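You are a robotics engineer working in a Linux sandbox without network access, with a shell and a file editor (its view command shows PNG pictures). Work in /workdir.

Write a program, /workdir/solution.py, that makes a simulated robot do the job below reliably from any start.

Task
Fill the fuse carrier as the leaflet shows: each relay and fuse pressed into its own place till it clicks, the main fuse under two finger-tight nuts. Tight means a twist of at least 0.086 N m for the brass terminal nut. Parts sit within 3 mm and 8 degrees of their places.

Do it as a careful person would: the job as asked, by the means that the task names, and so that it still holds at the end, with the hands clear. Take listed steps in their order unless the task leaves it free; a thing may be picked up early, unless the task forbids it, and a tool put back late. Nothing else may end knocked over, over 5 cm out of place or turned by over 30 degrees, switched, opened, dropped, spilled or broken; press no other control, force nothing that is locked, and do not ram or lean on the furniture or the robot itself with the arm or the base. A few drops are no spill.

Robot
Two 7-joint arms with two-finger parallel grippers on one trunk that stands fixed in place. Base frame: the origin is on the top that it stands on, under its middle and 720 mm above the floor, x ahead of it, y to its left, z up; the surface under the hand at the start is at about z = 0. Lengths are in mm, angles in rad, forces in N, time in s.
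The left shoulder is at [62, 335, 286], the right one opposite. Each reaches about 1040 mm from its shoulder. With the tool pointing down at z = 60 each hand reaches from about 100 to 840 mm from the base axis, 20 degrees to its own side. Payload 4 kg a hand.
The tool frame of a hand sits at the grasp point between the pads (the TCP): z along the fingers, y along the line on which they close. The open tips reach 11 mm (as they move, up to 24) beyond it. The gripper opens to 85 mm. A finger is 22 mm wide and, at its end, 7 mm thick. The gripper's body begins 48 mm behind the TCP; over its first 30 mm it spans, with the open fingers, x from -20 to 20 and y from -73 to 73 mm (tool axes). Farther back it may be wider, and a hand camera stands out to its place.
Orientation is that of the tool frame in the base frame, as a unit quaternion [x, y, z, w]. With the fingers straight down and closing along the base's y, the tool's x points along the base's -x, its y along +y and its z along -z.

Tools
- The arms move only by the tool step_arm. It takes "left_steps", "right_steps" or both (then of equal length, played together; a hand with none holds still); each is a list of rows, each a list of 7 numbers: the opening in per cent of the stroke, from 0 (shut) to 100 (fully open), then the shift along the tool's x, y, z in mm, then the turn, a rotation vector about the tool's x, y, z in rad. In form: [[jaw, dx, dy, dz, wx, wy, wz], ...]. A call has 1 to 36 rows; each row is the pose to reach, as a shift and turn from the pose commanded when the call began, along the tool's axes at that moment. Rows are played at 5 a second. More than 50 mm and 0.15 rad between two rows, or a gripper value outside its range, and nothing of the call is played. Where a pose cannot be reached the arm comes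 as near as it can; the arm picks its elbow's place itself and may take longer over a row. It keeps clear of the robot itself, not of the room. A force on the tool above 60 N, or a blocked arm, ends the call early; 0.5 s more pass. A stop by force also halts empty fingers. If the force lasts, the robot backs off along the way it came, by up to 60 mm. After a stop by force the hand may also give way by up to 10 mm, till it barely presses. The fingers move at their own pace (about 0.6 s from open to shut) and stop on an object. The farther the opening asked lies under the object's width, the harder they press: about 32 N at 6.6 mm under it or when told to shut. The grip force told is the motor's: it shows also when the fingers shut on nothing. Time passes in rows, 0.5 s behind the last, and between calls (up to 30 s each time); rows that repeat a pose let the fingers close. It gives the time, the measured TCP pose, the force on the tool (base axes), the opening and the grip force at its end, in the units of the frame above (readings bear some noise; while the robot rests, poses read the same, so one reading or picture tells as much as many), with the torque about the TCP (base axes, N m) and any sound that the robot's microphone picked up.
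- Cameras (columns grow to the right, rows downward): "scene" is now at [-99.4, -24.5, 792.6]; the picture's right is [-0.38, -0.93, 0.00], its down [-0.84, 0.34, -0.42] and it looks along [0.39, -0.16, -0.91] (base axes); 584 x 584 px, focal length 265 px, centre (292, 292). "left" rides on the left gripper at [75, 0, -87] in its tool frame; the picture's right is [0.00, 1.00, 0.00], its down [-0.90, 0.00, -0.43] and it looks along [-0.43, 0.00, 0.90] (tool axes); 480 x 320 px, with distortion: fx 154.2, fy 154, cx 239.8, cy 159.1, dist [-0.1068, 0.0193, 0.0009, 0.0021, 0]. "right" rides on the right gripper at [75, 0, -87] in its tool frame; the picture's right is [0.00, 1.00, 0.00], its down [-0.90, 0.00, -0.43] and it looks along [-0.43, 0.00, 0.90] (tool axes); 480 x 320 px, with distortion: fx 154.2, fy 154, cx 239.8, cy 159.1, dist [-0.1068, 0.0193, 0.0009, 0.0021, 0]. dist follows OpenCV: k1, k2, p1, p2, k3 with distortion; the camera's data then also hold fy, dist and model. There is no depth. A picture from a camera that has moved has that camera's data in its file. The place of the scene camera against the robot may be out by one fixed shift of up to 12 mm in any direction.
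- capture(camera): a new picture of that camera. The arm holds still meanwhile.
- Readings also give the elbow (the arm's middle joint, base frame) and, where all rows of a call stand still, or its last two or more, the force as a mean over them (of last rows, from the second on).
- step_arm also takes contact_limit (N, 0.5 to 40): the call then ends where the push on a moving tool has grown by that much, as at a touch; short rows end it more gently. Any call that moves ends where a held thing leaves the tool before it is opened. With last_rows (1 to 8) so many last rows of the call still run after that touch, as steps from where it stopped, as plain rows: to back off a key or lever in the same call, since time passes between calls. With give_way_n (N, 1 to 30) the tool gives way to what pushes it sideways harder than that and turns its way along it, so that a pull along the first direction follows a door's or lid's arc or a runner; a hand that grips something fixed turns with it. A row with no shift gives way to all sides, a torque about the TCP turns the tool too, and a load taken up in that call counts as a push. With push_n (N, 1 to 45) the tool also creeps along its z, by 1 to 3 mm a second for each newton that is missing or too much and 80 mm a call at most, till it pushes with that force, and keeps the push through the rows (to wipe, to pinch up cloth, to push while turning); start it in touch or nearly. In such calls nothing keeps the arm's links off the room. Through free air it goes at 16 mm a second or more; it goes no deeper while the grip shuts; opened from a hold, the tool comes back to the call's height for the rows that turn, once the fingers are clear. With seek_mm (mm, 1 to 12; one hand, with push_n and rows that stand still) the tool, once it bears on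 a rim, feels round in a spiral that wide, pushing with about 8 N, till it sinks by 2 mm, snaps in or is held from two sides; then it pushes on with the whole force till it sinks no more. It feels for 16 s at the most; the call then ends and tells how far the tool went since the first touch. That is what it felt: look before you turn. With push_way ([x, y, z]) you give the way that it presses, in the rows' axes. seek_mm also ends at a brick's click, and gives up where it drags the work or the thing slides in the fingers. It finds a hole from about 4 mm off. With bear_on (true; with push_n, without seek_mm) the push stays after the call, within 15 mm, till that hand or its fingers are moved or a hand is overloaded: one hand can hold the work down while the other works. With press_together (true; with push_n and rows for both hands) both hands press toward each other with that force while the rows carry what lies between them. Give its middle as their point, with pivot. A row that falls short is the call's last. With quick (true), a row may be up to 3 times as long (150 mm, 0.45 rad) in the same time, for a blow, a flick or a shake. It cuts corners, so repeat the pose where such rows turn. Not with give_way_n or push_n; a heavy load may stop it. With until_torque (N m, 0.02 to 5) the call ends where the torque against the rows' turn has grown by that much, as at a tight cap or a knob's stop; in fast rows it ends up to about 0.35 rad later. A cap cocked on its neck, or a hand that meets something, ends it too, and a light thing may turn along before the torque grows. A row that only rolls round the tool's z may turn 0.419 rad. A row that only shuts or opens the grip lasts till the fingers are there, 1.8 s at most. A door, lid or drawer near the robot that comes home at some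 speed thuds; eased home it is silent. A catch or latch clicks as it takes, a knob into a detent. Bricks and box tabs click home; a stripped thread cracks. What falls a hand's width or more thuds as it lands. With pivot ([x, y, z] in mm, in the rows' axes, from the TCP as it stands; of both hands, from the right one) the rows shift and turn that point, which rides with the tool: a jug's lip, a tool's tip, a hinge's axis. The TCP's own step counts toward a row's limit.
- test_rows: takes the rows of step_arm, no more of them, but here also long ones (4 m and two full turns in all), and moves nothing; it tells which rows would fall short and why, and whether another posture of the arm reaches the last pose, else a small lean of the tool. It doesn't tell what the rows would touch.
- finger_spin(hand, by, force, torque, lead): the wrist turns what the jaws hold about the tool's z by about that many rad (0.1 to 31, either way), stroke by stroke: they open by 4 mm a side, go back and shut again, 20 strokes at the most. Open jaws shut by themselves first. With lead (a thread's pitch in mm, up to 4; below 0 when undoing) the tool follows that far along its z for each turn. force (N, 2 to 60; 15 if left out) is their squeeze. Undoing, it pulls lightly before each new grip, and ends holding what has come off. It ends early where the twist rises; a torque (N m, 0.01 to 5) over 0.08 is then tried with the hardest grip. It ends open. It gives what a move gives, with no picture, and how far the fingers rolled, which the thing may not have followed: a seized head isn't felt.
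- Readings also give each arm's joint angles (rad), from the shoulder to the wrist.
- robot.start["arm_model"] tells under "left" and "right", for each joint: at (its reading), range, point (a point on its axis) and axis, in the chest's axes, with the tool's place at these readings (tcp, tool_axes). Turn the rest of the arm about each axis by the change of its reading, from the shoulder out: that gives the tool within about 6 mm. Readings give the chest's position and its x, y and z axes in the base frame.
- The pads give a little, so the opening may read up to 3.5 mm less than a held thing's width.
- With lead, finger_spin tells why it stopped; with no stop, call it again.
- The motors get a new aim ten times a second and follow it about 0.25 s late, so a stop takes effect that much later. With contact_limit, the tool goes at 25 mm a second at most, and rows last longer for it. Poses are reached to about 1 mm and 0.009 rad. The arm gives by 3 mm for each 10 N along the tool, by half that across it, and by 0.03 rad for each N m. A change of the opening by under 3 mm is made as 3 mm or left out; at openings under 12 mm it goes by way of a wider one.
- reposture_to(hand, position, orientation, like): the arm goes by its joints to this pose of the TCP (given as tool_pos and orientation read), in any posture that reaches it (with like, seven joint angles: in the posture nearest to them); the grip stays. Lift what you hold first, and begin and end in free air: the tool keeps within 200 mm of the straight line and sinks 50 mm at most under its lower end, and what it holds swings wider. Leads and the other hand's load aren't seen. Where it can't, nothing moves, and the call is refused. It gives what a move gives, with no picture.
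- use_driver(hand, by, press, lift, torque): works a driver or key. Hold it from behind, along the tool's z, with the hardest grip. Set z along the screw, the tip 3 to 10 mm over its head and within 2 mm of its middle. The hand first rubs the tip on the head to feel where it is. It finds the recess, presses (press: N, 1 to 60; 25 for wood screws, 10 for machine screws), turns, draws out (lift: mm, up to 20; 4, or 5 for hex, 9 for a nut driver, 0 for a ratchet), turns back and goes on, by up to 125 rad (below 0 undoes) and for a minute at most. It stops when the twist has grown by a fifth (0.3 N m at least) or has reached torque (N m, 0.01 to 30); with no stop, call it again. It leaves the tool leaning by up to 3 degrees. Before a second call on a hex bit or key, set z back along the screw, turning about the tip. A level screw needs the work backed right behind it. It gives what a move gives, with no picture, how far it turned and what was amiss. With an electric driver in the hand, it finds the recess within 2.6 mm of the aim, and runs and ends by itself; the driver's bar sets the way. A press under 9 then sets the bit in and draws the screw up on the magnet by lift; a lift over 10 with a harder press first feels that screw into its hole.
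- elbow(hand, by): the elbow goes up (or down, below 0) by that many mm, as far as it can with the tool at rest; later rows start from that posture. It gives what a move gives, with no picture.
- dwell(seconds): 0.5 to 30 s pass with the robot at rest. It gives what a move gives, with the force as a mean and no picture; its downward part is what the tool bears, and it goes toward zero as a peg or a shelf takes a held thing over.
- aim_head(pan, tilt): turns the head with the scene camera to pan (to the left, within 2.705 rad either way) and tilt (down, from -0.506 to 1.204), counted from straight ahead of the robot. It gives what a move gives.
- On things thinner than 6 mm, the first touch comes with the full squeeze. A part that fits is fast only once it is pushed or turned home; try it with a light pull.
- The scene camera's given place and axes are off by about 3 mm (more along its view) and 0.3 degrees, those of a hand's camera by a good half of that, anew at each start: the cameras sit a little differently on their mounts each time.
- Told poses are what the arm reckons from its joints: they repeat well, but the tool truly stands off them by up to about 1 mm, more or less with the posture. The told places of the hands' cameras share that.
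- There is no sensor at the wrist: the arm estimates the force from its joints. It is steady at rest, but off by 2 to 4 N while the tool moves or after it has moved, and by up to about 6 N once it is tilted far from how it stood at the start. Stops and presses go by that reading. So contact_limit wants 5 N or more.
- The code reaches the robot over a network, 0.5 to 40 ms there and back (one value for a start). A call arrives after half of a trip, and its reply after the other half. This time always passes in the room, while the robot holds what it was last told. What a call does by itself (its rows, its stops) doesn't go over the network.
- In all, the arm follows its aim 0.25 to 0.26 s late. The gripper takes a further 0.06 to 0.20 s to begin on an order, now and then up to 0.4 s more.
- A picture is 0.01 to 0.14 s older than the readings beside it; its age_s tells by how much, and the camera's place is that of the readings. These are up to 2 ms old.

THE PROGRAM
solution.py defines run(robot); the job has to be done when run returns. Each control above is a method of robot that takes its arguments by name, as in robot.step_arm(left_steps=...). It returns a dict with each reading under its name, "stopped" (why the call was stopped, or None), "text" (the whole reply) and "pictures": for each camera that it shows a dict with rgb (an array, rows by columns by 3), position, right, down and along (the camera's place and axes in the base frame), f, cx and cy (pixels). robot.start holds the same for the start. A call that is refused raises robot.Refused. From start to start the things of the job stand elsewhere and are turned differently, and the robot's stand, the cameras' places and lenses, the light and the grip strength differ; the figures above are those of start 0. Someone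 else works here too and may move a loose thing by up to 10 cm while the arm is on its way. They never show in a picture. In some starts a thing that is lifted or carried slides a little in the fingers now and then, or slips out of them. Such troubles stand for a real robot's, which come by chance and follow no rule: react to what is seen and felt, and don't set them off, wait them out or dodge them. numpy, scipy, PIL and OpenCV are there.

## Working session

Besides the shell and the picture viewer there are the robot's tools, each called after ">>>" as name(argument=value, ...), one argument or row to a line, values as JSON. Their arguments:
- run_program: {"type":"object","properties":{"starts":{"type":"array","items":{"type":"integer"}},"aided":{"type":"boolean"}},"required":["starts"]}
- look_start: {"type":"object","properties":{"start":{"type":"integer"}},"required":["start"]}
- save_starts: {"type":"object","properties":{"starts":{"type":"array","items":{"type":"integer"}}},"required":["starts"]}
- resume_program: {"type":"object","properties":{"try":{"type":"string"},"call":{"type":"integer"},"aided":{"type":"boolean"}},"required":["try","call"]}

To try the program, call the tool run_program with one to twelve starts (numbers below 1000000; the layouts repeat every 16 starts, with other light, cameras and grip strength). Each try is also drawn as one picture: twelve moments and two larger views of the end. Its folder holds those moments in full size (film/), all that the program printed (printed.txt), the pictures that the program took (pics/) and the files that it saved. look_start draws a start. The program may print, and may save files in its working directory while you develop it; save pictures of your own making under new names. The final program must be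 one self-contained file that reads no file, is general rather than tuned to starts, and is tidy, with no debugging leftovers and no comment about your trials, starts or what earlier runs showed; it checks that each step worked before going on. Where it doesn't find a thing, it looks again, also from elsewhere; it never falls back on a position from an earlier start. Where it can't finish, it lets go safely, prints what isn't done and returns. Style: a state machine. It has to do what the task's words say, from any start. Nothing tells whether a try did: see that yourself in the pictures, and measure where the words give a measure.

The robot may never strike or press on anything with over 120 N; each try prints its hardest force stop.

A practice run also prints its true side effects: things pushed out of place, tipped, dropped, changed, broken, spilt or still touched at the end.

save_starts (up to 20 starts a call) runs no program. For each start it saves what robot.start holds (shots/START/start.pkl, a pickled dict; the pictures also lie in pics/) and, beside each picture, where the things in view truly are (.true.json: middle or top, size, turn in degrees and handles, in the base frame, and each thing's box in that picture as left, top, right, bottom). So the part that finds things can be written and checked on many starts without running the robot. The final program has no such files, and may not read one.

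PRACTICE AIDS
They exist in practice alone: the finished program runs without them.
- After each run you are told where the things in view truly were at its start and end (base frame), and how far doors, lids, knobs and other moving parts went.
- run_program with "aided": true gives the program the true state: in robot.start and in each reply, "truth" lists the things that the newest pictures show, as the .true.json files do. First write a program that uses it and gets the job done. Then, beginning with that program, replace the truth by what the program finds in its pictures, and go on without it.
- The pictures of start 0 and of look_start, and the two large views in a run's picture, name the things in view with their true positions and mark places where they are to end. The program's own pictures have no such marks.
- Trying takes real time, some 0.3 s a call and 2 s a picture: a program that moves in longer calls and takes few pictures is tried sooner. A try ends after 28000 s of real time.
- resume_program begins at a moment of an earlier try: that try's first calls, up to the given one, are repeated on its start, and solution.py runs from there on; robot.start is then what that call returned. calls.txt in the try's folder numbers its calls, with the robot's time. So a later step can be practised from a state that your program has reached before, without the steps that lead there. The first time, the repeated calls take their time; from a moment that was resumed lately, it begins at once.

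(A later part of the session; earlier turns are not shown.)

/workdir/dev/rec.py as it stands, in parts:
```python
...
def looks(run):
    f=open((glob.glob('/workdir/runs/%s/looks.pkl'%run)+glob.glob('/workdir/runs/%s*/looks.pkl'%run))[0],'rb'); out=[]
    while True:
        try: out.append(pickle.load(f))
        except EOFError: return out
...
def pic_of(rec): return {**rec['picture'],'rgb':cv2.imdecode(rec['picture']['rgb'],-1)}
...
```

```bash
cd /workdir && cat src/40_parts.py
```

```text
# ---------------------------------------------------------------- finding the parts

# Colours as shares of red, green and blue, after the picture is balanced on the bench's top.
SHARES = {"red": (0.68, 0.17, 0.15), "orange": (0.595, 0.305, 0.1), "brass": (0.485, 0.375, 0.14),
          "yellow": (0.495, 0.41, 0.095), "green": (0.195, 0.555, 0.25), "blue": (0.14, 0.28, 0.58),
          "pink": (0.425, 0.262, 0.313)}
PLAIN = ("black", "grey")


def hue_and_strength(shares):
    """Polar coordinates of colours about a point between grey and the top's green."""
    shares = np.asarray(shares, np.float32)
    red, green, blue = np.moveaxis(shares - np.float32((0.322, 0.354, 0.324)), -1, 0)
    a, b = (2 * red - green - blue) / math.sqrt(6), (green - blue) / math.sqrt(2)
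    return np.arctan2(b, a), np.hypot(a, b)


class Tints:
    """What each pixel of a view says for and against the parts' materials."""

    def __init__(self, view, top_light):
        tone = view.rgb / top_light
        soft = blurred(tone, 0.6) + 0.03
        shares = soft / soft.sum(axis=2, keepdims=True)
        self.hue, self.strength = hue_and_strength(shares)
        green = np.log(blurred(tone, 0.7) + 0.005) @ np.float32((-0.5, 1, -0.5)) / -math.log(TOP_TONE[0])
        light = tone.mean(axis=2)
        weight = (np.abs(green - 1.05) < 0.55) & (self.strength < 0.09) & (light > 0.4) & (view.bare > 0)

        def nearby(values, usual):
            sums = [blurred(cv2.resize(image, None, fx=0.25, fy=0.25, interpolation=cv2.INTER_AREA), 4)
                    for image in (values * weight, weight.astype(np.float32))]
            return cv2.resize((sums[0] + 0.01 * usual) / (sums[1] + 0.01), light.shape[::-1])

        self.light = light / nearby(light, TOP_TONE.mean())
        self.whiteness = tone.min(axis=2)
        self.vivid = ramp(self.strength * (1 + 0.4 * ramp(self.light, 1.3, 1.9)), 0.06, 0.12)     # glare pales a colour
        green = green / nearby(green, 1.0)
        self.glaring_green = ramp(green * np.minimum(self.light, 1.6), 1.5, 2.0) * ramp(green, 1.0, 1.3)
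        self.top = (ramp(green - 0.35 * ramp(self.light, 0.95, 0.3), 0.27, 0.75) * ramp(self.light, 0.05, 0.13)
                    * ramp(self.light, 1.7, 1.3) * ramp(self.strength, 0.17, 0.1) * (1 - self.glaring_green))
        self.free, self.bare = view.free.astype(np.float32), (view.bare | view.rack_top).astype(np.float32)
        wooden = self.hue[(view.rack > 0) & (np.abs(self.hue - 0.46) < 0.15) & (self.strength > 0.1)]
        wooden = ramp(np.abs(self.hue - (np.median(wooden) if len(wooden) > 200 else 0.46)), 0.12, 0.06)
        self.wood = view.rack * np.where(view.rack_top, wooden * ramp(self.strength, 0.36, 0.3),
                                         np.maximum(wooden, ramp(self.strength, 0.22, 0.16)))
        root = blurred(np.sqrt(tone + 0.02), 0.5)
        self.slopes = [cv2.Sobel(root, -1, *way, ksize=1) / 2 for way in ((1, 0), (0, 1))]
        self.cache = {}

    def own(self, colour):
        """How surely each pixel has a colour."""
        if colour in PLAIN:
            return (1 - self.top) * (1 - self.vivid) * self.bare
        off = np.abs(wrap(self.hue - hue_and_strength(SHARES[colour])[0]))
        own = ramp(off, 0.36, 0.2) * self.vivid
        if colour == "green":
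            own = np.maximum(own * ramp(self.strength, 0.1, 0.17), ramp(off, 0.6, 0.4) * self.glaring_green)
        if colour in ("orange", "brass", "yellow"):
            own *= 1 - self.wood
        if colour == "blue":
            own *= np.maximum(self.bare, ramp(self.strength, 0.17, 0.22))
        return own * self.free

    def evidence(self, colour):
        """Two channels from -1 to 1: for a body of a colour, and for metal or white."""
        if colour not in self.cache:
            own, pale = self.own(colour), (1 - self.top) * (1 - self.vivid)
            other = 0.3 * self.free * (self.vivid if colour in PLAIN else 1)
            against = self.top * self.free * ramp(self.light, 0.2, 0.45)     # a dark face may mirror the top
            if colour == "brass":
                own = np.maximum(own, 0.8 * pale * ramp(self.light, 1.2, 1.6) * self.bare)
            body = own - (1 - own) * np.maximum(against, other)
            metal = 0.7 * (pale * self.bare - np.maximum(against, self.vivid * self.free) * (1 - pale))
            self.cache[colour] = np.dstack([body, metal]).astype(np.float32)
        return self.cache[colour]


PAINTS = {"body": (255, 0), "print": (255, 0), "metal": (0, 255), "cap": (0, 255), "hole": (0, 0)}


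@functools.lru_cache(maxsize=None)
def paint_list(kind):
    solids = kind.solids + kind.marks
    corners = [solid.corners() for solid in solids]
    return solids, np.vstack(corners), np.cumsum([0] + [len(c) for c in corners])


def paint(view, kind, frame):
    """How a part would show: its cover of the pixels by body and by metal, and where that patch begins."""
    solids, corners, ends = paint_list(kind)
    pixels = view.project(apply(frame, corners))
    low = np.floor(pixels.min(axis=0)).astype(int) - 1
    width, height = np.minimum(np.ceil(pixels.max(axis=0)).astype(int) + 2 - low, 200)
    fine = np.round(((pixels - low + 0.5) * 4 - 0.5) * 4).astype(np.int32)
    canvas = np.zeros((4 * height, 4 * width, 2), np.uint8)
    eye = (view.eye - frame[:3, 3]) @ frame[:3, :3]

    def layer(i):
        """The body lies at 0; what sticks out of a face is before or behind it as that face is seen or not."""
        centre = solids[i].frame[:3, 3]
        if i == 0:
            return 0
        axis = np.abs((centre - solids[0].frame[:3, 3]) / (solids[0].half + solids[0].radius)).argmax()
        outward = np.sign(centre[axis] - solids[0].frame[axis, 3])
        before = outward * (eye[axis] - solids[0].frame[axis, 3]) > solids[0].half[axis] + solids[0].radius * (axis < 2)
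        return i if before else i - len(solids)

    for i in sorted(range(len(solids)), key=layer):
        cv2.fillConvexPoly(canvas, cv2.convexHull(fine[ends[i]:ends[i + 1]]), PAINTS[solids[i].material], shift=2)
    return cv2.resize(canvas, (width, height), interpolation=cv2.INTER_AREA).astype(np.float32) / 255, low


def patch(image, low, shape):
    """A piece of an image, with zeros beyond its border."""
    out = np.zeros(tuple(shape[:2]) + image.shape[2:], np.float32)
    x0, y0 = np.maximum(low, 0)
    x1, y1 = np.minimum(low + shape[1::-1], image.shape[1::-1])
    if x1 > x0 and y1 > y0:
        out[y0 - low[1]:y1 - low[1], x0 - low[0]:x1 - low[0]] = image[y0:y1, x0:x1]
    return out


def support(views, kind, colour, frame):
    """The evidence for a part in a frame, and the most that the views could give, both in pixels."""
    total = most = 0.0
    for view in views:
        cover, low = paint(view, kind, frame)
        total += float((cover * patch(view.tints.evidence(colour), low, cover.shape)).sum())
        most += float((cover[..., 0] * patch(view.tints.free, low, cover.shape)).sum()
                      + 0.4 * (cover[..., 1] * patch(view.tints.bare, low, cover.shape)).sum())
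    return total, most


@functools.lru_cache(maxsize=None)
def edge_list(kind):
    """Points on a part's edges, with the edges' directions and the normals of the faces that meet there."""
    rows = []
    for solid in kind.solids + kind.marks:
        centre, half = solid.frame[:3, 3], solid.half
        if solid.radius:
            for out, side in itertools.product(spins(np.arange(18) * math.pi / 9, 2)[:, 0], (Z, -Z)):
                inward = -1 if solid.material == "hole" else 1
                rows.append((centre + solid.radius * out + half * side, np.cross(Z, out), inward * out, side))
            continue
        for axis, one, two in itertools.product(range(3), (1, -1), (1, -1)):
            along, a, b = np.roll(np.eye(3), -axis, axis=0) * [[1], [one], [two]]
            count = int(half[axis] / (1.3 if half.min() > 2 else 2.2))
            rows += [(centre + half * (a + b + along * (2 * k + 1 - count) / count), along, a, b) for k in range(count)]
    return np.array(rows).transpose(1, 0, 2)


def edge_gauge(views, kind, frame):
    """A function that tells, for frames near a given one, how sharply the views show a part's edges (0 to 1)."""
    points, ways, ones, twos = edge_list(kind)
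    body, probes = Bulk(kind.solids), []
    for view in views:
        sight = apply(inverse(frame), view.eye) - points
        sight /= np.linalg.norm(sight, axis=1, keepdims=True)
        seen = np.maximum((sight * ones).sum(axis=1), (sight * twos).sum(axis=1)) > 0.03
        seen &= (body.distance(points + np.array([1, 3, 6, 10, 15, 22])[:, None, None] * sight) > 0).all(axis=0)
        seen &= view.shows(apply(frame, points))
        run = view.project(apply(frame, points + ways)) - view.project(apply(frame, points))
        if seen.any():
            probes.append((view, points[seen], (run / (np.linalg.norm(run, axis=1, keepdims=True) + 0.05))[seen]))

    def sharpness(trial):
        values = []
        for view, local, run in probes:
            across, down = (view.sample(slope, apply(trial, local)[None], cv2.INTER_CUBIC)[0] for slope in view.tints.slopes)
            step = np.linalg.norm(across * run[:, 1:] - down * run[:, :1], axis=1)
            values.append(step / (step + 0.12))
        return float(np.concatenate(values).mean()) if values else 0.0

    return sharpness


@functools.lru_cache(maxsize=None)
def relay_print():
    """The stripe and the "12 V" on a relay's top at a pixel to the millimetre; rows go with x, columns with y."""
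    canvas = np.zeros((280, 260), np.uint8)
    for stroke in ([(206, 184), (189, 194), (189, 134)], [(91, 194), (65, 134), (39, 194)],
                   [(163, 182), (153, 193), (136, 193), (129, 176), (162, 136), (125, 136)]):
        cv2.polylines(canvas, [np.array(stroke)], False, 255, 13)
    cv2.rectangle(canvas, (16, 24), (242, 73), 255, -1)
    image = blurred(cv2.resize(canvas, (26, 28), interpolation=cv2.INTER_AREA).astype(np.float32), 0.8)
    return image - blurred(image, 3)


def print_match(views, kind, frame, play=7):
    """The views' votes for the print on a relay's top, each 0.2 at the most; a bare face votes against it.

    A print that shows aside from its place, within some play, counts for less.
    """
    top, votes = frame @ pose(Z * (RELAY.high[2] + 0.5)), 0.0
    points = level_grid(top, np.arange(-13.5 - play, 14 + play), np.arange(-12.5 - play, 13 + play))
    aside = np.maximum(np.hypot(*np.mgrid[-play:play + 1, -play:play + 1]) - 1, 0)
    for view in views if kind is RELAY else ():
        sight = ramp(unit(view.eye - top[:3, 3]) @ top[:3, 2] / view.scale(top[:3, 3]), 0.2, 0.55)
        seen = sight > 0 and view.shows(points)
        if sight > 0 and seen[play:-play, play:-play].mean() > 0.65:
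            white = view.sample(view.tints.whiteness, points)
            white = np.log(blurred(np.where(seen, white, np.median(white[seen])), 0.6) + 0.02)
            white -= blurred(white, 3)
            white /= np.sqrt(blurred(white ** 2, 3) + 0.0004)
            stripe, text = (cv2.matchTemplate(white[a:b + 2 * play, 1:-1], relay_print()[a:b, 1:-1], cv2.TM_CCOEFF_NORMED)
                            for a, b in ((1, 10), (12, 23)))
            match = np.minimum(cv2.dilate(stripe, np.ones((3, 3))), text)
            votes += 0.2 * sight * max((np.minimum((match - 0.42) / 0.28, 1) - 0.08 * aside).max(), -0.6)
    return votes


def gauge(views, thing, frame):
    """A function that rates frames near a given one by a part's edges and colours."""
    sharpness, size = edge_gauge(views, thing.kind, frame), max(support(views, *thing.sort, thing.frame)[1], 1)
    return lambda trial: sharpness(trial) + 0.25 * support(views, *thing.sort, trial)[0] / size


def turns_of(thing):
    """The frames in which a part's body takes up about the same room as now; the present one comes first."""
    core, size = pose((thing.kind.low + thing.kind.high) / 2), thing.kind.high - thing.kind.low
    rotations = sorted(Rotation.create_group("O").as_matrix().round(), key=np.trace, reverse=True)
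    return [thing.frame @ core @ pose(rotation=rotation) @ inverse(core) for rotation in rotations
            if np.abs(np.abs(rotation) @ size - size).max() < 2.5]


def best_turn(views, thing, frames):
    """Of frames that fit a part's body alike, the one that pins, cap and print bear out; in doubt the first.

    A face counts as bare only if it shows no print in any turn.
    """
    votes = np.array([print_match(views, thing.kind, frame) for frame in frames])
    ups = np.array([frame[:3, 2] for frame in frames])
    alike = ups @ ups.T > 0.9
    rates = np.maximum(votes, np.minimum(np.where(alike, votes, -1).max(axis=1), 0)) + 0.02 * alike[0]
    rates[0] += 0.02
    return frames[np.argmax(rates + [gauge(views, thing, frame)(frame) for frame in frames])]


def resting_frames(kind, ground):
    """The turns in which a part may lie on a level top, each with its height and the index of that way to lie."""
    for index, up in enumerate(kind.rests):
        rotation = turn_onto(up, Z)
        height = -(kind.corners @ up).min()
        if ground == RACK_HEIGHT and kind is BLADE and up[2] > 0:
            height = kind.seat
        half_turn = abs(up[2]) > 0.5 or kind is MAIN
        yaws = [0] if kind is NUT and half_turn else np.arange(12 if half_turn else 24) * math.pi / 12
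        for yaw in yaws:
            yield index, pose(Z * (ground + height), turn(Z * yaw) @ rotation)


def ground_under(view, pixel, room):
    """Where the ray of a pixel meets the top that it shows."""
    for frame, half in room.tops():
        point = view.hit(pixel, frame[2, 3] + 6)
        if (np.abs(apply(inverse(frame), point)[:2]) < half - 3).all():
            return frame[2, 3]
    return 0.0


def guesses(view, pixel, ground, sort):
    """The best frame of a sort of part near a pixel for each way that it may lie, with its evidence."""
    kind, colour = sort
    evidence, best = view.tints.evidence(colour), {}
    for index, frame in resting_frames(kind, ground):
        core = apply(frame, (kind.low + kind.high) / 2)
        centre = view.hit(pixel, core[2])
        frame = moved(frame, centre - core)
        cover, low = paint(view, kind, frame)
        play = math.ceil(7 / view.scale(centre))
        field = patch(evidence, low - play, np.add(cover.shape[:2], 2 * play))
        match = cv2.matchTemplate(field, cover, cv2.TM_CCORR)
        if match.max() > best.get(index, (0,))[0]:
            shift = np.array(np.unravel_index(match.argmax(), match.shape)[::-1]) - play
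            best[index] = (match.max(), moved(frame, view.hit(pixel + shift, core[2]) - centre))
    return [(value * (0.9 if index else 1), index, frame) for index, (value, frame) in best.items()]


def settled(views, sort, frame):
    """Refines the frame of a part that lies flat, by its colours."""
    def frame_at(v):
        return twisted(moved(frame, (v[0], v[1], 0)), Z * v[2])

    return frame_at(climb(lambda v: support(views, *sort, frame_at(v))[0], np.zeros(3), (1.5, 1.5, 0.1), 2)[0])


def sharpen(views, thing, props):
    """Refines a lying part's frame by its edges and rates it. Near one of the props it may lean or lie higher."""
    kind, frame = thing.kind, thing.frame
    if kind is RELAY:
        frame = best_turn(views, thing, [other for other in turns_of(thing) if (other[2, 2] > 0.7) == (frame[2, 2] > 0.7)])
    ground, rating = apply(frame, kind.corners)[:, 2].min(), gauge(views, thing, frame)
    ray = thing.middle - np.mean([view.eye for view in views], axis=0)

    def frame_at(v):
        x, y, yaw, lift, *lean = np.pad(v, (0, 6 - len(v)))
        trial = twisted(twisted(moved(frame, (x, y, 0)), Z * yaw), (*lean, 0))
        return moved(trial, ray / ray[2] * (ground + abs(lift) - apply(trial, kind.corners)[:, 2].min()))

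    def score(v):
        stray = 0.005 * abs(v[3]) + 0.04 * math.hypot(*v[4:]) if len(v) > 3 else 0
        return rating(frame_at(v)) - stray

    best = climb(score, np.zeros(3), (0.8, 0.8, 0.06), 3)[0]
    if props.distance(apply(frame, kind.corners)).min() < 4:
        leans = itertools.product((0, 0.25, -0.25, 0.5, -0.5), repeat=2)
        starts = [(*best, 0, *lean) for lean in leans] + [(*best, lift, 0, 0) for lift in (6, 12, 18)]
        best = max((climb(score, start, (0.8, 0.8, 0.06, 1.5, 0.1, 0.1), 3) for start in
                    sorted(starts, key=score)[-2:]), key=lambda result: result[1])[0]
    thing.frame = frame_at(best)
    return score(best) + print_match(views, kind, thing.frame)


def colours_of(view, blob):
    """The colours that a blob of pixels may have, each with a weight."""
    tints = view.tints
    strength = tints.strength[blob]
    if np.median(tints.vivid[blob]) < 0.5:
        return dict(zip(PLAIN, (0.6, 1) if np.median(tints.light[blob]) > 0.85 else (1, 0.6)))
    sound = strength >= np.percentile(strength, 60)
    hue = np.angle((strength * np.exp(1j * tints.hue[blob]))[sound].sum())
    return {colour: 1 - (wrap(hue - hue_and_strength(shares)[0]) / 0.55) ** 2 for colour, shares in SHARES.items()}


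def identify(views, blob, room):
    """The parts and ways to lie that a blob of the first view may show, the best first."""
    view = views[0]
    depth = cv2.distanceTransform(blob.astype(np.uint8), cv2.DIST_L2, 3)
    pixel = np.array(ndimage.center_of_mass(np.maximum(depth - 0.6 * depth.max(), 0))[::-1])
    weights, ground = colours_of(view, blob), ground_under(view, pixel, room)
    sorts = [sort for sort in room.wanted() if weights.get(sort[1], 0) > 0.5]
    ranked = sorted(((value * weights[sort[1]], index, sort, frame) for sort in sorts
                     for value, index, frame in guesses(view, pixel, ground, sort)), key=lambda guess: -guess[0])
    things = []
    for rough, index, sort, frame in ranked[:3 + len(views)]:
        if rough > 0.65 * ranked[0][0]:
            frame = settled(views, sort, frame)
            total, most = support(views, *sort, frame)
            things.append(Thing(*sort, frame, total / max(most, 1)))
            things[-1].weight = total * weights[sort[1]] * (0.9 if index else 1)
    things.sort(key=lambda thing: -thing.weight)
    for thing in things:
        thing.others, thing.blur = sorts, view.scale(thing.middle)
    return things if things and things[0].merit > 0.4 else []


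def blobs_in(view, room):
    """Masks of the patches that may be loose parts, the most vivid colours first, each with its place."""
    tints = view.tints
    clear = 1 - view.cover(room.fitted_solids() + placed(STUDS, room.carrier) + placed([SHEET], room.leaflet), 2.5)
    for colours, least in ((("green",), 70), (("blue",), 70), (("red", "pink"), 70), (("yellow", "brass"), 60),
                           (("orange",), 70), (("black",), 380)):
        mask = (np.max([tints.own(colour) for colour in colours], axis=0) > 0.5) & (clear > 0)
        mask = cv2.morphologyEx(mask.astype(np.uint8), cv2.MORPH_CLOSE, np.ones((3, 3), np.uint8))
        count, labels, stats, centres = cv2.connectedComponentsWithStats(mask)
        for i in np.nonzero(stats[1:, 4] > 8)[0] + 1:
            place = view.hit(centres[i], 6)
            if room.on_bench(place, 0) and least < stats[i, 4] * view.scale(place) ** 2 < 9000:
                yield labels == i, place


def sees_well(view, places, mask=None):
    """Which places on the bench a view shows from above, near enough and with their surroundings."""
    around = np.asarray(places)[..., None, :] + [(14, 0, 0), (-14, 0, 0), (0, 14, 0), (0, -14, 0)]
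    return (view.slant(places) < 0.9) & (view.scale(places) < 2.9) & view.shows(around, mask).all(axis=-1)


def take_stock(view, room):
    """Brings the list of loose parts up to date with a view."""
    taken = np.zeros_like(view.free)
    for thing in list(room.loose):
        total, most = support([view], *thing.sort, thing.frame)
        if sees_well(view, thing.middle, view.bare) and (total < 0.2 * most or view.scale(thing.middle) < 0.7 * thing.blur):
            room.loose.remove(thing)
        else:
            taken |= view.cover(thing.solids(), 4)
    for blob, place in blobs_in(view, room):
        for _ in range(2):
            rest = blob & (taken == 0)
            if rest.sum() < 0.35 * blob.sum() or not sees_well(view, place):
                break
            found = identify([view], rest, room)
            if not found or any(apart(found[0].frame, other.frame)[0] < 8 for other in room.loose):
                break
            room.loose.append(found[0])
            taken |= view.cover(found[0].solids(), 4)


def examine(views, thing, room):
    """What two near views show at the place of a loose part, or None."""
    for view, second in (views, views[::-1]):
        others = view.cover([solid for other in room.loose if other is not thing for solid in other.solids()], 0)
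        near = view.cover([disc(*thing.middle[:2], 22, thing.middle[2] - 8, thing.middle[2] + 14)], 0) > others
        blobs = [blob & (others == 0) for blob, _ in blobs_in(view, room) if (blob & near).sum() > 0.25 * blob.sum()]
        for blob in sorted(blobs, key=lambda blob: -(view.tints.own(thing.colour) * blob * near).sum())[:2]:
            found = identify([view, second], blob, room)
            if found:
                props, most = Bulk(room.solids(but=thing)[1:]), found[0].weight
                found = [one for one in found if one.weight > 0.7 * most]
                found += [found[0].swung(angle) for angle in (0.52, -0.52) if found[0].kind is RELAY]
                best = max(found, key=lambda one: sharpen(views, one, props) + 0.6 * one.weight / most)
                if best.kind is RELAY:
                    sharpen(views, best, props)
                return best
    return None


def judge_shade(views, thing):
    """The views' votes on whether a lying relay is grey or black. Glare and shadow, which mislead, keep a vote small."""
    points = level_grid(pose(thing.top), *[np.arange(-8, 9, 2)] * 2)
    lights = [np.percentile(view.sample(view.tints.light, points), 30) for view in views if view.shows(points).all()]
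    return float((np.clip((np.array(lights) - 1.04) / 0.38, -1, 1) ** 3).sum())


def judge_print(view, thing):
    """A weightier vote on a held relay: its white print stands out far more from black than from grey, in any light."""
    if print_match([view], RELAY, thing.frame) < 0.1:
        return 0.0
    points = level_grid(thing.frame @ pose(Z * RELAY.high[2]), *[np.arange(-12, 13)] * 2)
    ground, ink = np.percentile(view.sample(view.tints.whiteness, points)[view.shows(points)], (30, 95))
    return 12.0 * (int(ink < 3.3 * ground) - int(ink > 4.2 * ground))


def held_frame(views, thing, tool, gap):
    """Where a held part sits. It is taken to be where it was, unless the views clearly show otherwise.

    It may lie another way round, or have slid and swung between the pads. One view only tells a relay's turn.
    """
    size = thing.kind.high - thing.kind.low
    turns = [frame for frame in turns_of(thing) if abs(np.abs(tool[:3, 1] @ frame[:3, :3]) @ size - gap) < 1]
    telling = (RELAY, CARTRIDGE, BLADE) if len(views) > 1 else (RELAY,)
    frame = best_turn(views, thing, turns) if turns and thing.kind in telling else thing.frame
    if len(views) == 1:
        return frame
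    rating, pivot = gauge(views, thing, frame), apply(tool, Z * (tip_reach(gap) - 5))

    def frame_at(v):
        swing = turn(tool[:3, 1] * v[0] / 25)
        return pose(pivot + swing @ (frame[:3, 3] - pivot) + tool[:3, ::2] @ v[1:], swing @ frame[:3, :3])

    def score(v):
        return rating(frame_at(v)) + print_match(views, thing.kind, frame_at(v)) - 0.003 * np.linalg.norm(v)

    starts = sorted(itertools.product((0, -5, 5, -10, 10), *[(0, -2.5, 2.5, -5, 5)] * 2), key=score)[-3:]
    best, top = max((climb(score, start, np.ones(3), 3) for start in starts), key=lambda result: result[1])
    unmoved = max(map(score, itertools.product((0, -1.2, 1.2), repeat=3)))
    return frame_at(best) if top > unmoved + 0.03 else frame
```

```bash
cd /workdir && cat src/10_base.py src/15_shapes.py
```

```text
"""Fills the fuse carrier as its leaflet shows.

Lengths are in mm, angles in rad, forces in N; poses are 4 x 4 matrices in the base frame.
"""
import copy
import functools
import itertools
import math
import re

import cv2
import numpy as np
from scipy import ndimage
from scipy.optimize import least_squares
from scipy.spatial.transform import Rotation

HANDS = ("left", "right")
X, Y, Z = np.eye(3)
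DOWN = np.diag([-1.0, 1.0, -1.0])


class Trouble(Exception):
    """A step didn't work out; the message says how that showed."""


class Refusal(Trouble):
    """The robot turned a call down and nothing moved."""


# ---------------------------------------------------------------- poses

def unit(v):
    v = np.asarray(v, float)
    return v / np.linalg.norm(v)


def turn(vector):
    return cv2.Rodrigues(np.array(vector, float))[0]


def turn_of(rotation):
    return Rotation.from_matrix(rotation).as_rotvec()


def turn_onto(a, b):
    """The least rotation that takes direction a to direction b."""
    axis = np.cross(a, b)
    if np.linalg.norm(axis) < 1e-9:
        axis = np.cross(a, np.eye(3)[np.abs(a).argmin()])
    return turn(unit(axis) * math.acos(np.clip(np.dot(unit(a), unit(b)), -1, 1)))


def pose(position=(0, 0, 0), rotation=np.eye(3)):
    matrix = np.eye(4)
    matrix[:3, :3], matrix[:3, 3] = rotation, position
    return matrix


def inverse(matrix):
    return pose(-matrix[:3, :3].T @ matrix[:3, 3], matrix[:3, :3].T)


def moved(matrix, shift):
    return pose(matrix[:3, 3] + shift, matrix[:3, :3])


def backed(tool, distance):
    """A tool pose drawn back along its fingers."""
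    return moved(tool, -distance * tool[:3, 2])


def rolled_by(matrix, angle):
    """A pose turned about its own z."""
    return matrix @ pose(rotation=spins(angle, 2))


def twisted(matrix, vector):
    """A pose turned about its own origin by a rotation vector in the outer axes."""
    return pose(matrix[:3, 3], turn(vector) @ matrix[:3, :3])


def apply(matrix, points):
    return np.asarray(points, float) @ matrix[:3, :3].T + matrix[:3, 3]


def apart(a, b):
    """Distance and angle between two poses."""
    cosine = (np.trace(a[:3, :3].T @ b[:3, :3]) - 1) / 2
    return np.linalg.norm(a[:3, 3] - b[:3, 3]), math.acos(min(1.0, max(-1.0, cosine)))


def between(a, b, share):
    step = turn(share * turn_of(a[:3, :3].T @ b[:3, :3]))
    return pose(a[:3, 3] + share * (b[:3, 3] - a[:3, 3]), a[:3, :3] @ step)


def wrap(angle):
    return (angle + math.pi) % (2 * math.pi) - math.pi


def spins(angles, axis):
    """Stack of rotations about the y (1) or z (2) axis."""
    c, s = np.cos(angles), np.sin(angles)
    out = np.zeros(np.shape(angles) + (3, 3))
    i, j = (axis + 1) % 3, (axis + 2) % 3
    out[..., axis, axis] = 1
    out[..., i, i] = out[..., j, j] = c
    out[..., j, i], out[..., i, j] = s, -s
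    return out


# ---------------------------------------------------------------- shapes

class Solid:
    """A box, or with a radius a cylinder about its frame's z."""

    def __init__(self, frame, half, radius=0.0, material=None):
        self.frame, self.half, self.radius, self.material = frame, np.array(half, float), radius, material

    def placed(self, frame):
        return Solid(frame @ self.frame, self.half, self.radius, self.material)

    def corners(self, margin=0.0):
        if self.radius:
            angles = np.arange(12) * math.pi / 6
            ring = (self.radius + margin) * np.c_[np.cos(angles), np.sin(angles)]
        else:
            ring = (self.half[:2] + margin) * [(-1, -1), (1, -1), (1, 1), (-1, 1)]
        height = self.half[2] + margin
        return apply(self.frame, np.c_[np.vstack([ring, ring]), np.repeat([-height, height], len(ring))])


def block(x, y, half_x, half_y, low, high, material=None):
    return Solid(pose((x, y, (low + high) / 2)), (half_x, half_y, (high - low) / 2), 0, material)


def disc(x, y, radius, low, high, material=None):
    return Solid(pose((x, y, (low + high) / 2)), (0, 0, (high - low) / 2), radius, material)


def rod(start, end, radius):
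    span = np.subtract(end, start)
    return Solid(pose(start + span / 2, turn_onto(Z, span)), (0, 0, np.linalg.norm(span) / 2), radius)


def placed(solids, frame):
    return [solid.placed(frame) for solid in solids]


class Bulk:
    """Many solids, for distance queries."""

    def __init__(self, solids):
        self.solids = solids
        frames = np.array([solid.frame for solid in solids]).reshape(-1, 4, 4)
        self.axes = frames[:, :3, :3].transpose(1, 2, 0).astype(np.float32)
        self.origins = np.einsum("bi,bij->jb", frames[:, :3, 3], frames[:, :3, :3]).astype(np.float32)
        self.halves = np.array([solid.half for solid in solids], np.float32).reshape(-1, 3).T
        self.radii = np.array([solid.radius for solid in solids], np.float32)

    def distances(self, points, which=slice(None)):
        """A table of the distances from points to solids."""
        points, axes = np.reshape(points, (-1, 3)).astype(np.float32), self.axes[:, :, which]
        local = (points @ axes.reshape(3, -1)).reshape(len(points), 3, axes.shape[2])
        out = np.maximum(np.abs(local - self.origins[:, which]) - self.halves[:, which], 0) ** 2
        return np.sqrt(np.maximum(np.sqrt(out[:, 0] + out[:, 1]) - self.radii[which], 0) ** 2 + out[:, 2])

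    def distance(self, points):
        """Each point's distance from the nearest solid; zero inside one."""
        return self.distances(points).min(axis=1, initial=1e4).reshape(np.shape(points)[:-1])

    def near(self, point, reach):
        return Bulk([solid for solid, far in zip(self.solids, self.distances(point)[0]) if far < reach])


class Kind:
    """A sort of part. Its frame sits in the middle of its outer box, turned as in the carrier."""

    def __init__(self, name, solids, marks, rests, seat, entry, symmetry):
        self.name, self.solids = name, solids
        self.marks = marks          # flat patches on it: holes and print
        self.rests = rests          # the directions that may point up when it lies; the likeliest comes first
        self.seat = seat            # height of its middle over the carrier's top when it is home
        self.entry = entry          # how far it sinks from the rim of its place
        self.symmetry = symmetry    # how many turns about z fit the place
        self.corners = np.vstack([solid.corners() for solid in solids])
        core = np.vstack([solid.corners() for solid in solids if solid.material != "metal"])
        self.low, self.high = core.min(axis=0), core.max(axis=0)


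MAIN = Kind("main fuse",
            [block(0, 0, 12.7, 9.5, -6.5, 6.5, "body")]
            + [block(x, 0, 10.8, 8, -3.3, -1.8, "metal") for x in (-23.5, 23.5)],
            [disc(x, 0, 4.6, -3.3, -1.8, "hole") for x in (-25.4, 25.4)], (Z, Y), 8.6, 16.2, 2)
NUT = Kind("nut", [disc(0, 0, 7.1, -3.5, 5.5, "body"), disc(0, 0, 8.5, -5.5, -3.5, "body")],
           [disc(0, 0, 3.8, z - 0.01, z + 0.01, "hole") for z in (-5.5, 5.5)], (Z, X), 12.6, 5.5, 4)
RELAY = Kind("relay",
             [block(0, 0, 14, 14, -7.5, 18.5, "body"), block(8, 0, 0.4, 3.15, -18.5, -7.5, "metal")]
             + [block(x, y, 3.15, 0.4, -18.5, -7.5, "metal") for x, y in ((0, 8.4), (0, -8.4), (-8.4, 0))],
             [block(-8.8, 0, 2.5, 11.3, 18.49, 18.51, "print")], (-Y, X, Z, -Z), 7.5, 11.0, 1)
CARTRIDGE = Kind("cartridge fuse", [block(0, 0, 6, 7, -13.5, 11.3, "body"), block(0, 0, 6, 7, 11.3, 13.5, "cap")],
                 [], (X, Y, Z, -Z), -1.0, 14.5, 2)
BLADE = Kind("blade fuse",
             [block(0, 0, 14.6, 4.5, -4.5, 17.1, "body")]
             + [block(x, 0, 4, 0.4, -17.1, -4.5, "metal") for x in (-8, 8)], [], (-Y, X, Z, -Z), 4.5, 12.6, 2)

# The leaflet's steps in their order: kind, colour and place (x ahead, y to the left) on the carrier.
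LEAFLET = (
    [(MAIN, "red", 0, -107.5), (NUT, "brass", -25.4, -107.5), (NUT, "brass", 25.4, -107.5)]
    + [(RELAY, colour, 40, 76 - 45 * i) for i, colour in enumerate(("black", "grey", "black", "blue"))]
    + [(CARTRIDGE, colour, 45 - 45 * i, 119) for i, colour in enumerate(("pink", "green", "yellow"))]
    + [(BLADE, colour, -35, 81 - 23 * i)
       for i, colour in enumerate(("green", "yellow", "red", "orange", "yellow", "blue", "green"))])

# The carrier's frame lies in the middle of its top. Openings are x, y and their half sizes.
CARRIER_HEIGHT = 42.0
OPENINGS = np.array(
    [(x, y, 7, 8) for kind, _, x, y in LEAFLET if kind is CARTRIDGE]
    + [(x + dx, y + dy, hx, hy) for kind, _, x, y in LEAFLET if kind is RELAY
       for dx, dy, hx, hy in ((0, 8.4, 4.4, 1.7), (0, -8.4, 4.4, 1.7), (8, 0, 1.7, 4.4), (-8.4, 0, 4.4, 1.7))]
    + [(x + dx, y, 5.3, 1.7) for kind, _, x, y in LEAFLET if kind is BLADE for dx in (-8, 8)])
HOUSING = block(0, 0, 68.5, 135, -36, 0)
STUDS = [disc(x, y, radius, 0, high) for kind, _, x, y in LEAFLET if kind is NUT
         for radius, high in ((9, 5), (4, 21.5))]
CABLE = np.array([(64, 50, -12), (88, 44, -14), (108, 22, -20), (118, 0, -24), (120, -42, -24)], float)
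CARRIER = ([HOUSING, block(0, 0, 71.5, 157, -42, -36)]
           + [disc(x, y, 6, -36, -31) for x in (-58, 58) for y in (-147, 147)]
           + [rod(a - 3 * unit(b - a), b + 3 * unit(b - a), 9) for a, b in zip(CABLE, CABLE[1:])])

# The rack's frame lies in the middle of its top, the leaflet's in the middle of its foot.
RACK = block(0, 0, 56.5, 83, -18, 0)
RACK_HEIGHT = 18.0
SHEET_SLOPE = pose(rotation=turn(-0.94 * Y))
SHEET = block(160, 0, 172, 224, -6, 6).placed(SHEET_SLOPE)
LEAFLET_STAND = [SHEET, block(120, 0, 75, 224, 0, 60), block(160, 0, 35, 224, 60, 170)]

# The robot's own post and mast, in the base frame.
POST = [disc(0, 0, 49, 0, 80), block(-16, 0, 95, 24, 76, 106), rod((-30, 0, 100), (-140, 0, 740), 40),
        block(-150, 0, 70, 100, 740, 850)]

CAMERA_MOUNT = pose((75, 0, -87.2), Rotation.from_matrix(
    np.array([Y, (-0.9026, 0, -0.4305), (-0.4305, 0, 0.9026)]).T).as_matrix())
FULL_GAP = 85.0
PAD_HALF = 11.0


def tip_reach(gap):
    """How far the finger tips stand beyond the TCP at an opening."""
    return math.sqrt(57.5 ** 2 - (gap / 2 - 5.7) ** 2) - 33


@functools.lru_cache(maxsize=None)
def hand_solids(gap):
    """The gripper and its camera in the tool frame; the fingers come first."""
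    tip, half = tip_reach(gap), gap / 2
    finger = [(11, half, half + 7.5, tip - 5, tip), (11, half, half + 12.5, tip - 31, tip - 5),
              (14, half, half + 22, tip - 38, tip - 31), (20, half, half + 35, tip - 48, tip - 38),
              (20, min(half, 10), min(half + 50, 66 + 0.11 * gap), -48, tip - 48)]
    return ([block(0, side * (inner + outer) / 2, x, (outer - inner) / 2, low, high)
             for x, inner, outer, low, high in finger for side in (-1, 1)]
            + [block(0, 0, 20, 66 + 0.1 * gap, -85, -48), block(0, 0, 22, 45, -100, -85), block(0, 0, 41, 45, -145, -100),
               block(-41, 0, 14, 19, -119, -81), block(55, 0, 15, 8, -125, -100), block(86, 0, 18, 14, -114, -80)])


@functools.lru_cache(maxsize=None)
def hand_bulk(gap):
    return Bulk(hand_solids(gap))


@functools.lru_cache(maxsize=None)
def hand_skin(gap):
    """Points on the hand's skin, closest on the fingers, with the extra room that each of them wants.

    They are sorted into cells, for which the middles and reaches are given as well.
    """
    points = []
    for solid in hand_solids(gap):
        step = 3.7 if solid.frame[2, 3] > tip_reach(gap) - 31 else 11
        axes = [np.linspace(-half, half, math.ceil(2 * half / step) + 1) for half in solid.half]
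        grid = np.stack(np.meshgrid(*axes), axis=-1).reshape(-1, 3)
        points.append(apply(solid.frame, grid[(np.abs(grid) == solid.half).any(axis=1)]))
    points = np.vstack(points)
    extra = np.clip(0.15 * (tip_reach(gap) - points[:, 2] - 35), 0, 12)
    size = np.where(extra > 0, 50, 13)[:, None]
    middles, cell = np.unique((np.floor(points / size) + 0.5) * size, axis=0, return_inverse=True)
    cell = cell.ravel()
    reaches = ndimage.maximum(np.linalg.norm(points - middles[cell], axis=1) + extra, cell, range(len(middles)))
    return points, extra, cell, middles, reaches


def hand_clearance(tool, gap, bulk, enough=3.5):
    """How much room the hand has in a pose, up to what is enough."""
    points, extra, cell, middles, reaches = hand_skin(round(gap))
    close = bulk.distances(apply(tool, middles)) < reaches[:, None] + enough
    rows = close.any(axis=1)[cell]
    if not rows.any():
        return enough
    return min(enough, (bulk.distances(apply(tool, points[rows]), close.any(axis=0)).min(axis=1) - extra[rows]).min())
```

```bash
cd /workdir && cat src/30_view.py src/55_search.py; cat dev/z11.py | head -40
```

```text
# ---------------------------------------------------------------- pictures

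TOP_TONE = np.array([0.787, 1.0, 0.796], np.float32)    # the bench's top in white light


class View:
    """One picture with the place of its camera."""

    def __init__(self, picture, mount_error=np.eye(4)):
        axes = np.array([picture["right"], picture["down"], picture["along"]], float).T
        self.told = pose(picture["position"], Rotation.from_matrix(axes).as_matrix())
        self.camera = self.told @ mount_error
        self.rgb = picture["rgb"].astype(np.float32)
        self.focal = np.array([picture["f"], picture.get("fy", picture["f"])], float)
        self.centre = np.array([picture["cx"], picture["cy"]], float)
        self.distortion = np.array(picture.get("dist", np.zeros(5)), float)
        self.free = np.ones(self.rgb.shape[:2], np.uint8)     # not hidden by the robot
        self.bare = self.free.copy()                          # nothing but the bench's top is expected
        self.rack = np.zeros_like(self.free)                  # the wooden rack is expected
        self.rack_top = self.rack.copy()                      # and surely its top
        self.tints = None

    @property
    def eye(self):
        return self.camera[:3, 3]

    def project(self, points, camera=None):
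        camera = self.camera if camera is None else camera
        local = (np.asarray(points, float) - camera[:3, 3]) @ camera[:3, :3]
        depth = np.maximum(local[..., 2], 1e-3)
        x, y = np.clip(local[..., 0] / depth, -4, 4), np.clip(local[..., 1] / depth, -4, 4)
        k1, k2, p1, p2, k3 = self.distortion
        r2 = x * x + y * y
        gain = 1 + r2 * (k1 + r2 * (k2 + r2 * k3))
        return self.centre + self.focal * np.stack([x * gain + 2 * p1 * x * y + p2 * (r2 + 2 * x * x),
                                                    y * gain + p1 * (r2 + 2 * y * y) + 2 * p2 * x * y], axis=-1)

    def hit(self, pixels, height):
        """Where the rays of pixels meet a level plane."""
        lens = np.array([[self.focal[0], 0, self.centre[0]], [0, self.focal[1], self.centre[1]], [0, 0, 1]])
        pixels = np.asarray(pixels, float)
        flat = cv2.undistortPointsIter(pixels.reshape(-1, 1, 2), lens, self.distortion, None, None, (3, 30, 1e-6))
        rays = np.c_[flat[:, 0], np.ones(len(flat))] @ self.camera[:3, :3].T
        points = self.eye + rays * ((height - self.eye[2]) / np.minimum(rays[:, 2:], -1e-3))
        return points.reshape(pixels.shape[:-1] + (3,))

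    def scale(self, point):
        """Millimetres to a pixel at a point."""
        return np.linalg.norm(point - self.eye, axis=-1) / self.focal[0]

    def slant(self, point):
        """The angle from straight down at which a point is seen."""
        return np.arccos((self.eye[2] - point[..., 2]) / np.linalg.norm(self.eye - point, axis=-1))

    def sample(self, image, points, smooth=cv2.INTER_LINEAR):
        """An image's values at a two-dimensional array of points in space."""
        pixels = self.project(points).astype(np.float32)
        return cv2.remap(image, pixels[..., 0], pixels[..., 1], smooth)

    def shows(self, points, mask=None):
        """Which points lie in the picture and aren't hidden."""
        points = np.asarray(points, float)
        pixels = self.project(points).round().astype(int)
        inside = ((pixels >= 0) & (pixels < self.free.shape[::-1])).all(axis=-1)
        inside &= (points - self.eye) @ self.camera[:3, 2] > 8
        pixels[~inside] = 0
        return inside & ((self.free if mask is None else mask)[pixels[..., 1], pixels[..., 0]] > 0)

    def cover(self, solids, margin):
        """The mask of the pixels that some solids take up."""
        mask = np.zeros_like(self.free)
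        for solid in solids:
            corners = solid.corners(margin)
            low, high = np.split(corners, 2)
            cuts = np.linspace(0, 1, math.ceil(solid.half[2] / 25) + 2)[:, None, None]
            rings = low + cuts * (high - low)
            rings = rings[:, :, None] + np.arange(6)[:, None] / 6 * (np.roll(rings, 1, axis=1) - rings)[:, :, None]
            rings = rings.reshape(len(cuts), -1, 3)
            ahead = (rings - self.eye) @ self.camera[:3, 2] > 8
            pixels = np.clip(self.project(rings), -3000, 3000).round().astype(np.int32)
            for i in range(len(cuts) - 1):
                outline = pixels[i:i + 2][ahead[i:i + 2]]
                if len(outline) > 2:
                    cv2.fillConvexPoly(mask, cv2.convexHull(outline), 1)
        return mask

    def balance(self, region, colour):
        """Takes out the colour cast by the bench's top, which most of a region shows, and gives the top's colour.

        That colour from an earlier picture, if there is one, serves where little of the top shows.
        """
        pixels = self.rgb[region > 0] if region.any() else self.rgb[0]
        if colour is None:
            lead = np.log(pixels + 4) @ (-1, 2, -1)
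            colour = np.median(pixels[lead >= np.median(lead)], axis=0) + 0.1
        top = pixels[greenness(pixels * TOP_TONE * colour[1] / colour) > 0.08]
        colour = np.median(top, axis=0) + 0.1 if len(top) > 8000 else colour
        self.rgb *= TOP_TONE * colour[1] / colour
        return colour

    def expect(self, room, behind):
        """Notes where the bare top should show; behind are further solids that hide it, but no part."""
        height, width = self.free.shape
        pixels = np.stack(np.meshgrid(np.arange(2, width, 4), np.arange(2, height, 4)), axis=-1)
        on_top = room.on_bench(self.hit(pixels, 0), 8).astype(np.uint8)
        self.bare = cv2.resize(on_top, (width, height), interpolation=cv2.INTER_NEAREST)
        self.bare &= self.free & (1 - self.cover(room.furniture() + room.fitted_solids() + behind, 2.5))
        if room.rack is not None:
            self.rack = self.cover(placed([RACK], room.rack), 4)
            self.rack_top = self.cover([block(0, 0, *RACK.half[:2] - 6, 0, 0).placed(room.rack)], 0) & self.free
            self.rack_top &= 1 - self.cover(placed([HOUSING], room.carrier) + room.fitted_solids() + behind, 2.5)


def level_grid(frame, xs, ys):
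    """Points of a frame's xy plane; rows go with x, columns with y."""
    x, y = np.meshgrid(xs, ys, indexing="ij")
    return apply(frame, np.stack([x, y, np.zeros_like(x)], axis=-1))


def soft_box(offsets, half, blur):
    return 0.5 * (np.tanh((offsets + half) / blur) - np.tanh((offsets - half) / blur))


def blurred(image, sigma):
    return cv2.GaussianBlur(image, (0, 0), sigma)


def ramp(values, low, high):
    return np.clip((values - low) / (high - low), 0, 1)


def greenness(rgb):
    return (rgb[..., 1] - np.maximum(rgb[..., 0], rgb[..., 2])) / (rgb[..., 1] + 8)


def climb(score, start, steps, rounds):
    """Pattern search for the greatest score; the steps are halved once in each round."""
    best, steps = np.array(start, float), np.array(steps, float)
    top = score(best)
    for _ in range(rounds):
        for _ in range(12):
            before = top
            for step in np.diag(steps):
                for trial in (best + step, best - step):
                    value = score(trial)
                    if value > top:
                        best, top = trial, value
                        break
            if top == before:
                break
        steps /= 2
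    return best, top


# ---------------------------------------------------------------- searching the bench

class Search:
    """How likely each place on the bench still is to hold a part that hasn't been seen."""

    def __init__(self, room):
        self.room = room
        self.places = level_grid(pose(Z * 5), np.arange(0, room.bench[1, 0], 20), np.arange(*room.bench[:, 1], 20))
        x, y, _ = np.moveaxis(apply(inverse(room.leaflet), self.places), -1, 0)
        self.open = ((x < -10) | (np.abs(y) > 240)) & (Bulk(POST + room.columns).distance(self.places) > 10)
        x, y, _ = np.moveaxis(self.places - room.carrier[:3, 3], -1, 0)
        self.usual = (soft_box(x, 290, 30) * soft_box(y, 470, 30) + 0.02) * self.open
        self.doubt = self.usual.copy()

    def around(self, point, spread):
        return np.exp(-0.5 * ((self.places - point)[..., :2] ** 2).sum(axis=-1) / spread ** 2)

    def note(self, view):
        """Takes in what a view shows."""
        take_stock(view, self.room)
        raised = Bulk(self.room.furniture()).distance(self.places) < 4
        seen = sees_well(view, self.places) & (raised | view.shows(self.places, view.bare))
        self.doubt *= np.where(seen, 0.05 + 0.35 * ramp(view.scale(self.places), 1.6, 2.9), 1)

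    def miss(self, point, weight=1.0):
        """Notes that a part has gone from a place."""
        near = self.open * (self.around(point, 60) + 0.2 * self.around(point, 160))
        self.doubt += weight * (near + 0.01 * self.usual)

    def target(self):
        """The place to look at next, and from how far."""
        weight = blurred(self.doubt, 3.5) * self.open
        place = self.places[np.unravel_index(weight.argmax(), weight.shape)]
        self.doubt *= 1 - 0.6 * self.around(place, 70)
        return place + 20 * Z, 190 + 90 * float(ramp(weight.max(), 0.1, 0.4))


# slips
import glob,re,sys
for f in sorted(sum([glob.glob('/workdir/runs/%s*/log.txt'%r) for r in sys.argv[1:]],[])):
    T=open(f).read().split('\n'); t0=0; carry=0; out=[]; held=False; st=''
    for i,l in enumerate(T):
        if 'STATE' in l:
            w=l.split(); h=' left ' in l or ' right ' in l; t=float(w[0])
            if held: carry+=t-t0
            if h and not held: tp=t
            held=h; t0=t; st=w[2]
        if 'left the fingers' in l:
            P=re.findall(r'\[([-\d. ]+)\] gap',T[i-1]); out.append('%s@%s+%.0fs z%s'%(' '.join(l.split()[3:5]),st,float(l.split()[0])-tp,P and P[0].split()[2]))
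    print(f.split('/')[3],'carry %.0f'%carry,out)
```

```bash
cd /workdir && python3 dev/z11.py 01 02 | grep -v "\[\]" | cut -c1-250; python3 dev/z11.py 02 | awk '{n++; c+=$3} END {print n, c}'; grep -h -A1 "STATE carry  step [12] " runs/02[2-7]*/log.txt >/dev/null; grep -h -A4 "STATE line_up  step [12] " runs/02[0-7]*/log.txt | grep -o "grasp w [0-9.]*" | sort | uniq -c; ls dev | tr '\n' ' '; wc -l dev/fake.py
```

```text
011_start2 carry 307 ['brass nut@pick+98s z98.1']
011_start4 carry 258 ['red main@pick+87s z96.5']
017_start16 carry 935 ['brass nut@line_up+6s z107.', 'green blade@hand_over+17s z180.2']
017_start17 carry 1195 ['black relay@hand_over+6s z181.3', 'red blade@park+2s z145.9']
017_start20 carry 1349 ['blue relay@line_up+31s z125.9']
017_start21 carry 782 ['pink cartridge@hand_over+2s z89.4', 'pink cartridge@hand_over+2s z85.6', 'green cartridge@line_up+21s z176.7', 'yellow blade@park+11s z125.9']
017_start23 carry 1452 ['blue relay@hand_over+2s z90.2', 'blue relay@hand_over+7s z234.9', 'green cartridge@line_up+30s z81.1']
018_start28 carry 706 ['yellow cartridge@hand_over+4s z350.']
018_start30 carry 771 ['black relay@hand_over+19s z167.7']
018_start40 carry 680 ['yellow blade@pick+78s z124.2', 'yellow blade@line_up+6s z86.1', 'yellow blade@pick+33s z129.8', 'yellow blade@pick+23s z123.6', 'yellow blade@pick+41s z120.3', 'yellow blade@pick+82s z65.8', 'yellow blade@pick+47s z122.', 'yel
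020_start120 carry 855 ['green cartridge@hand_over+4s z76.8']
020_start41 carry 858 ['blue relay@line_up+34s z143.7', 'yellow cartridge@line_up+32s z136.9', 'green blade@hand_over+8s z99.3']
020_start43 carry 953 ['red blade@press_home+40s z92.', 'orange blade@press_home+33s z87.5']
020_start44 carry 771 ['black relay@park+4s z124.3']
020_start53 carry 949 ['blue relay@hand_over+6s z132.3', 'pink cartridge@line_up+30s z116.']
023_start59 carry 1261 ['yellow blade@press_home+42s z88.3', 'yellow blade@line_up+38s z105.', 'yellow blade@line_up+35s z119.3', 'yellow blade@line_up+31s z105.6', 'yellow blade@press_home+32s z93.3']
027_start136 carry 765 ['blue relay@line_up+22s z226.9']
027_start71 carry 917 ['brass nut@line_up+6s z110.5', 'grey relay@line_up+30s z128.7', 'grey relay@line_up+44s z192.6']
027_start80 carry 815 ['green cartridge@hand_over+4s z74.6']
41 30256
      4 grasp w 12.7
      2 grasp w 12.8
      1 grasp w 12.9
     14 grasp w 13.2
     12 grasp w 13.3
      1 grasp w 14.3
      2 grasp w 14.4
      7 grasp w 14.5
      5 grasp w 14.7
     22 grasp w 14.8
      1 grasp w 14.9
      2 grasp w 15.0
Q.pkl a1.py a10.py a11.py a12.py a2.py a2.sh a3.py a4.py a5.py a6.py a7.py a8.py a9.py b1.py ba.py base.py build.py carriers.pkl dbg.py e1.py e2.py e3.py ed.py exp.py fake.py geo.py job1.py kin0.py lay.py ld.py lg.sh m2.py m3.py m4.py many.sh meas1.py mkheld.py mkset.py patch.py rec.py s1.py seat.py sh.py sum.py t1.py t10.py t11.py t12.py t13.py t2.py t3.py t4.py t5.py t6.py t7.py t8.py t9.py tr.py v1.py v10.py v11.py v12.py v13.py v14.py v15.py v16.py v17.py v18.py v19.py v2.py v3.py v4.py v5.py v6.py v7.py v8.py v9.py w1.py w10.py w2.py w3.py w4.py w5.py w6.py w7.py w8.py w9.py x.py y1.py y10.py y11.py y2.py y3.py y4.py y5.py y6.py y7.py y8.py y9.py z1.py z10.py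 z11.py z12.py z13.py z2.py z3.py z4.py z5.py z6.py z7.py z8.py z9.py 142 dev/fake.py
```

```bash
cd /workdir && cat > dev/b2.py <<'EOF'
exec(open('/workdir/dev/rec.py').read())
ims=[]
for run in ('027_start71','027_start80','027_start84','027_start59','027_start136','027_start76'):
    L=looks(run)
    rec=[r for r in L if r['state']=='line_up' and r['step']==6][0]
    im=pic_of(rec)['rgb'][:, 60:420]
    ims.append(cv2.resize(im,None,fx=1.4,fy=1.4,interpolation=cv2.INTER_CUBIC))
cv2.imwrite('tmp/a.png',np.vstack([np.hstack(ims[:3]),np.hstack(ims[3:])])[...,::-1])
EOF
python3 dev/b2.py; cat src/35_furniture.py | sed -n 1,200p | grep -n "^def \|^[A-Z]"
```

```text
3:def find_bench(view):
14:def foreign(view, grid):
19:def best_match(frames, xs, ys, template_xs, template_ys, score_map):
30:def find_carrier(view, bench):
49:def find_leaflet(view, room):
72:def wooden(rgb):
77:def find_rack(views, carrier):
100:def openings_in(view, carrier, reach):
138:def nudged(frame, twist):
142:def fit_carrier(views, sightings, carrier, carrier_play, mount_play):
```

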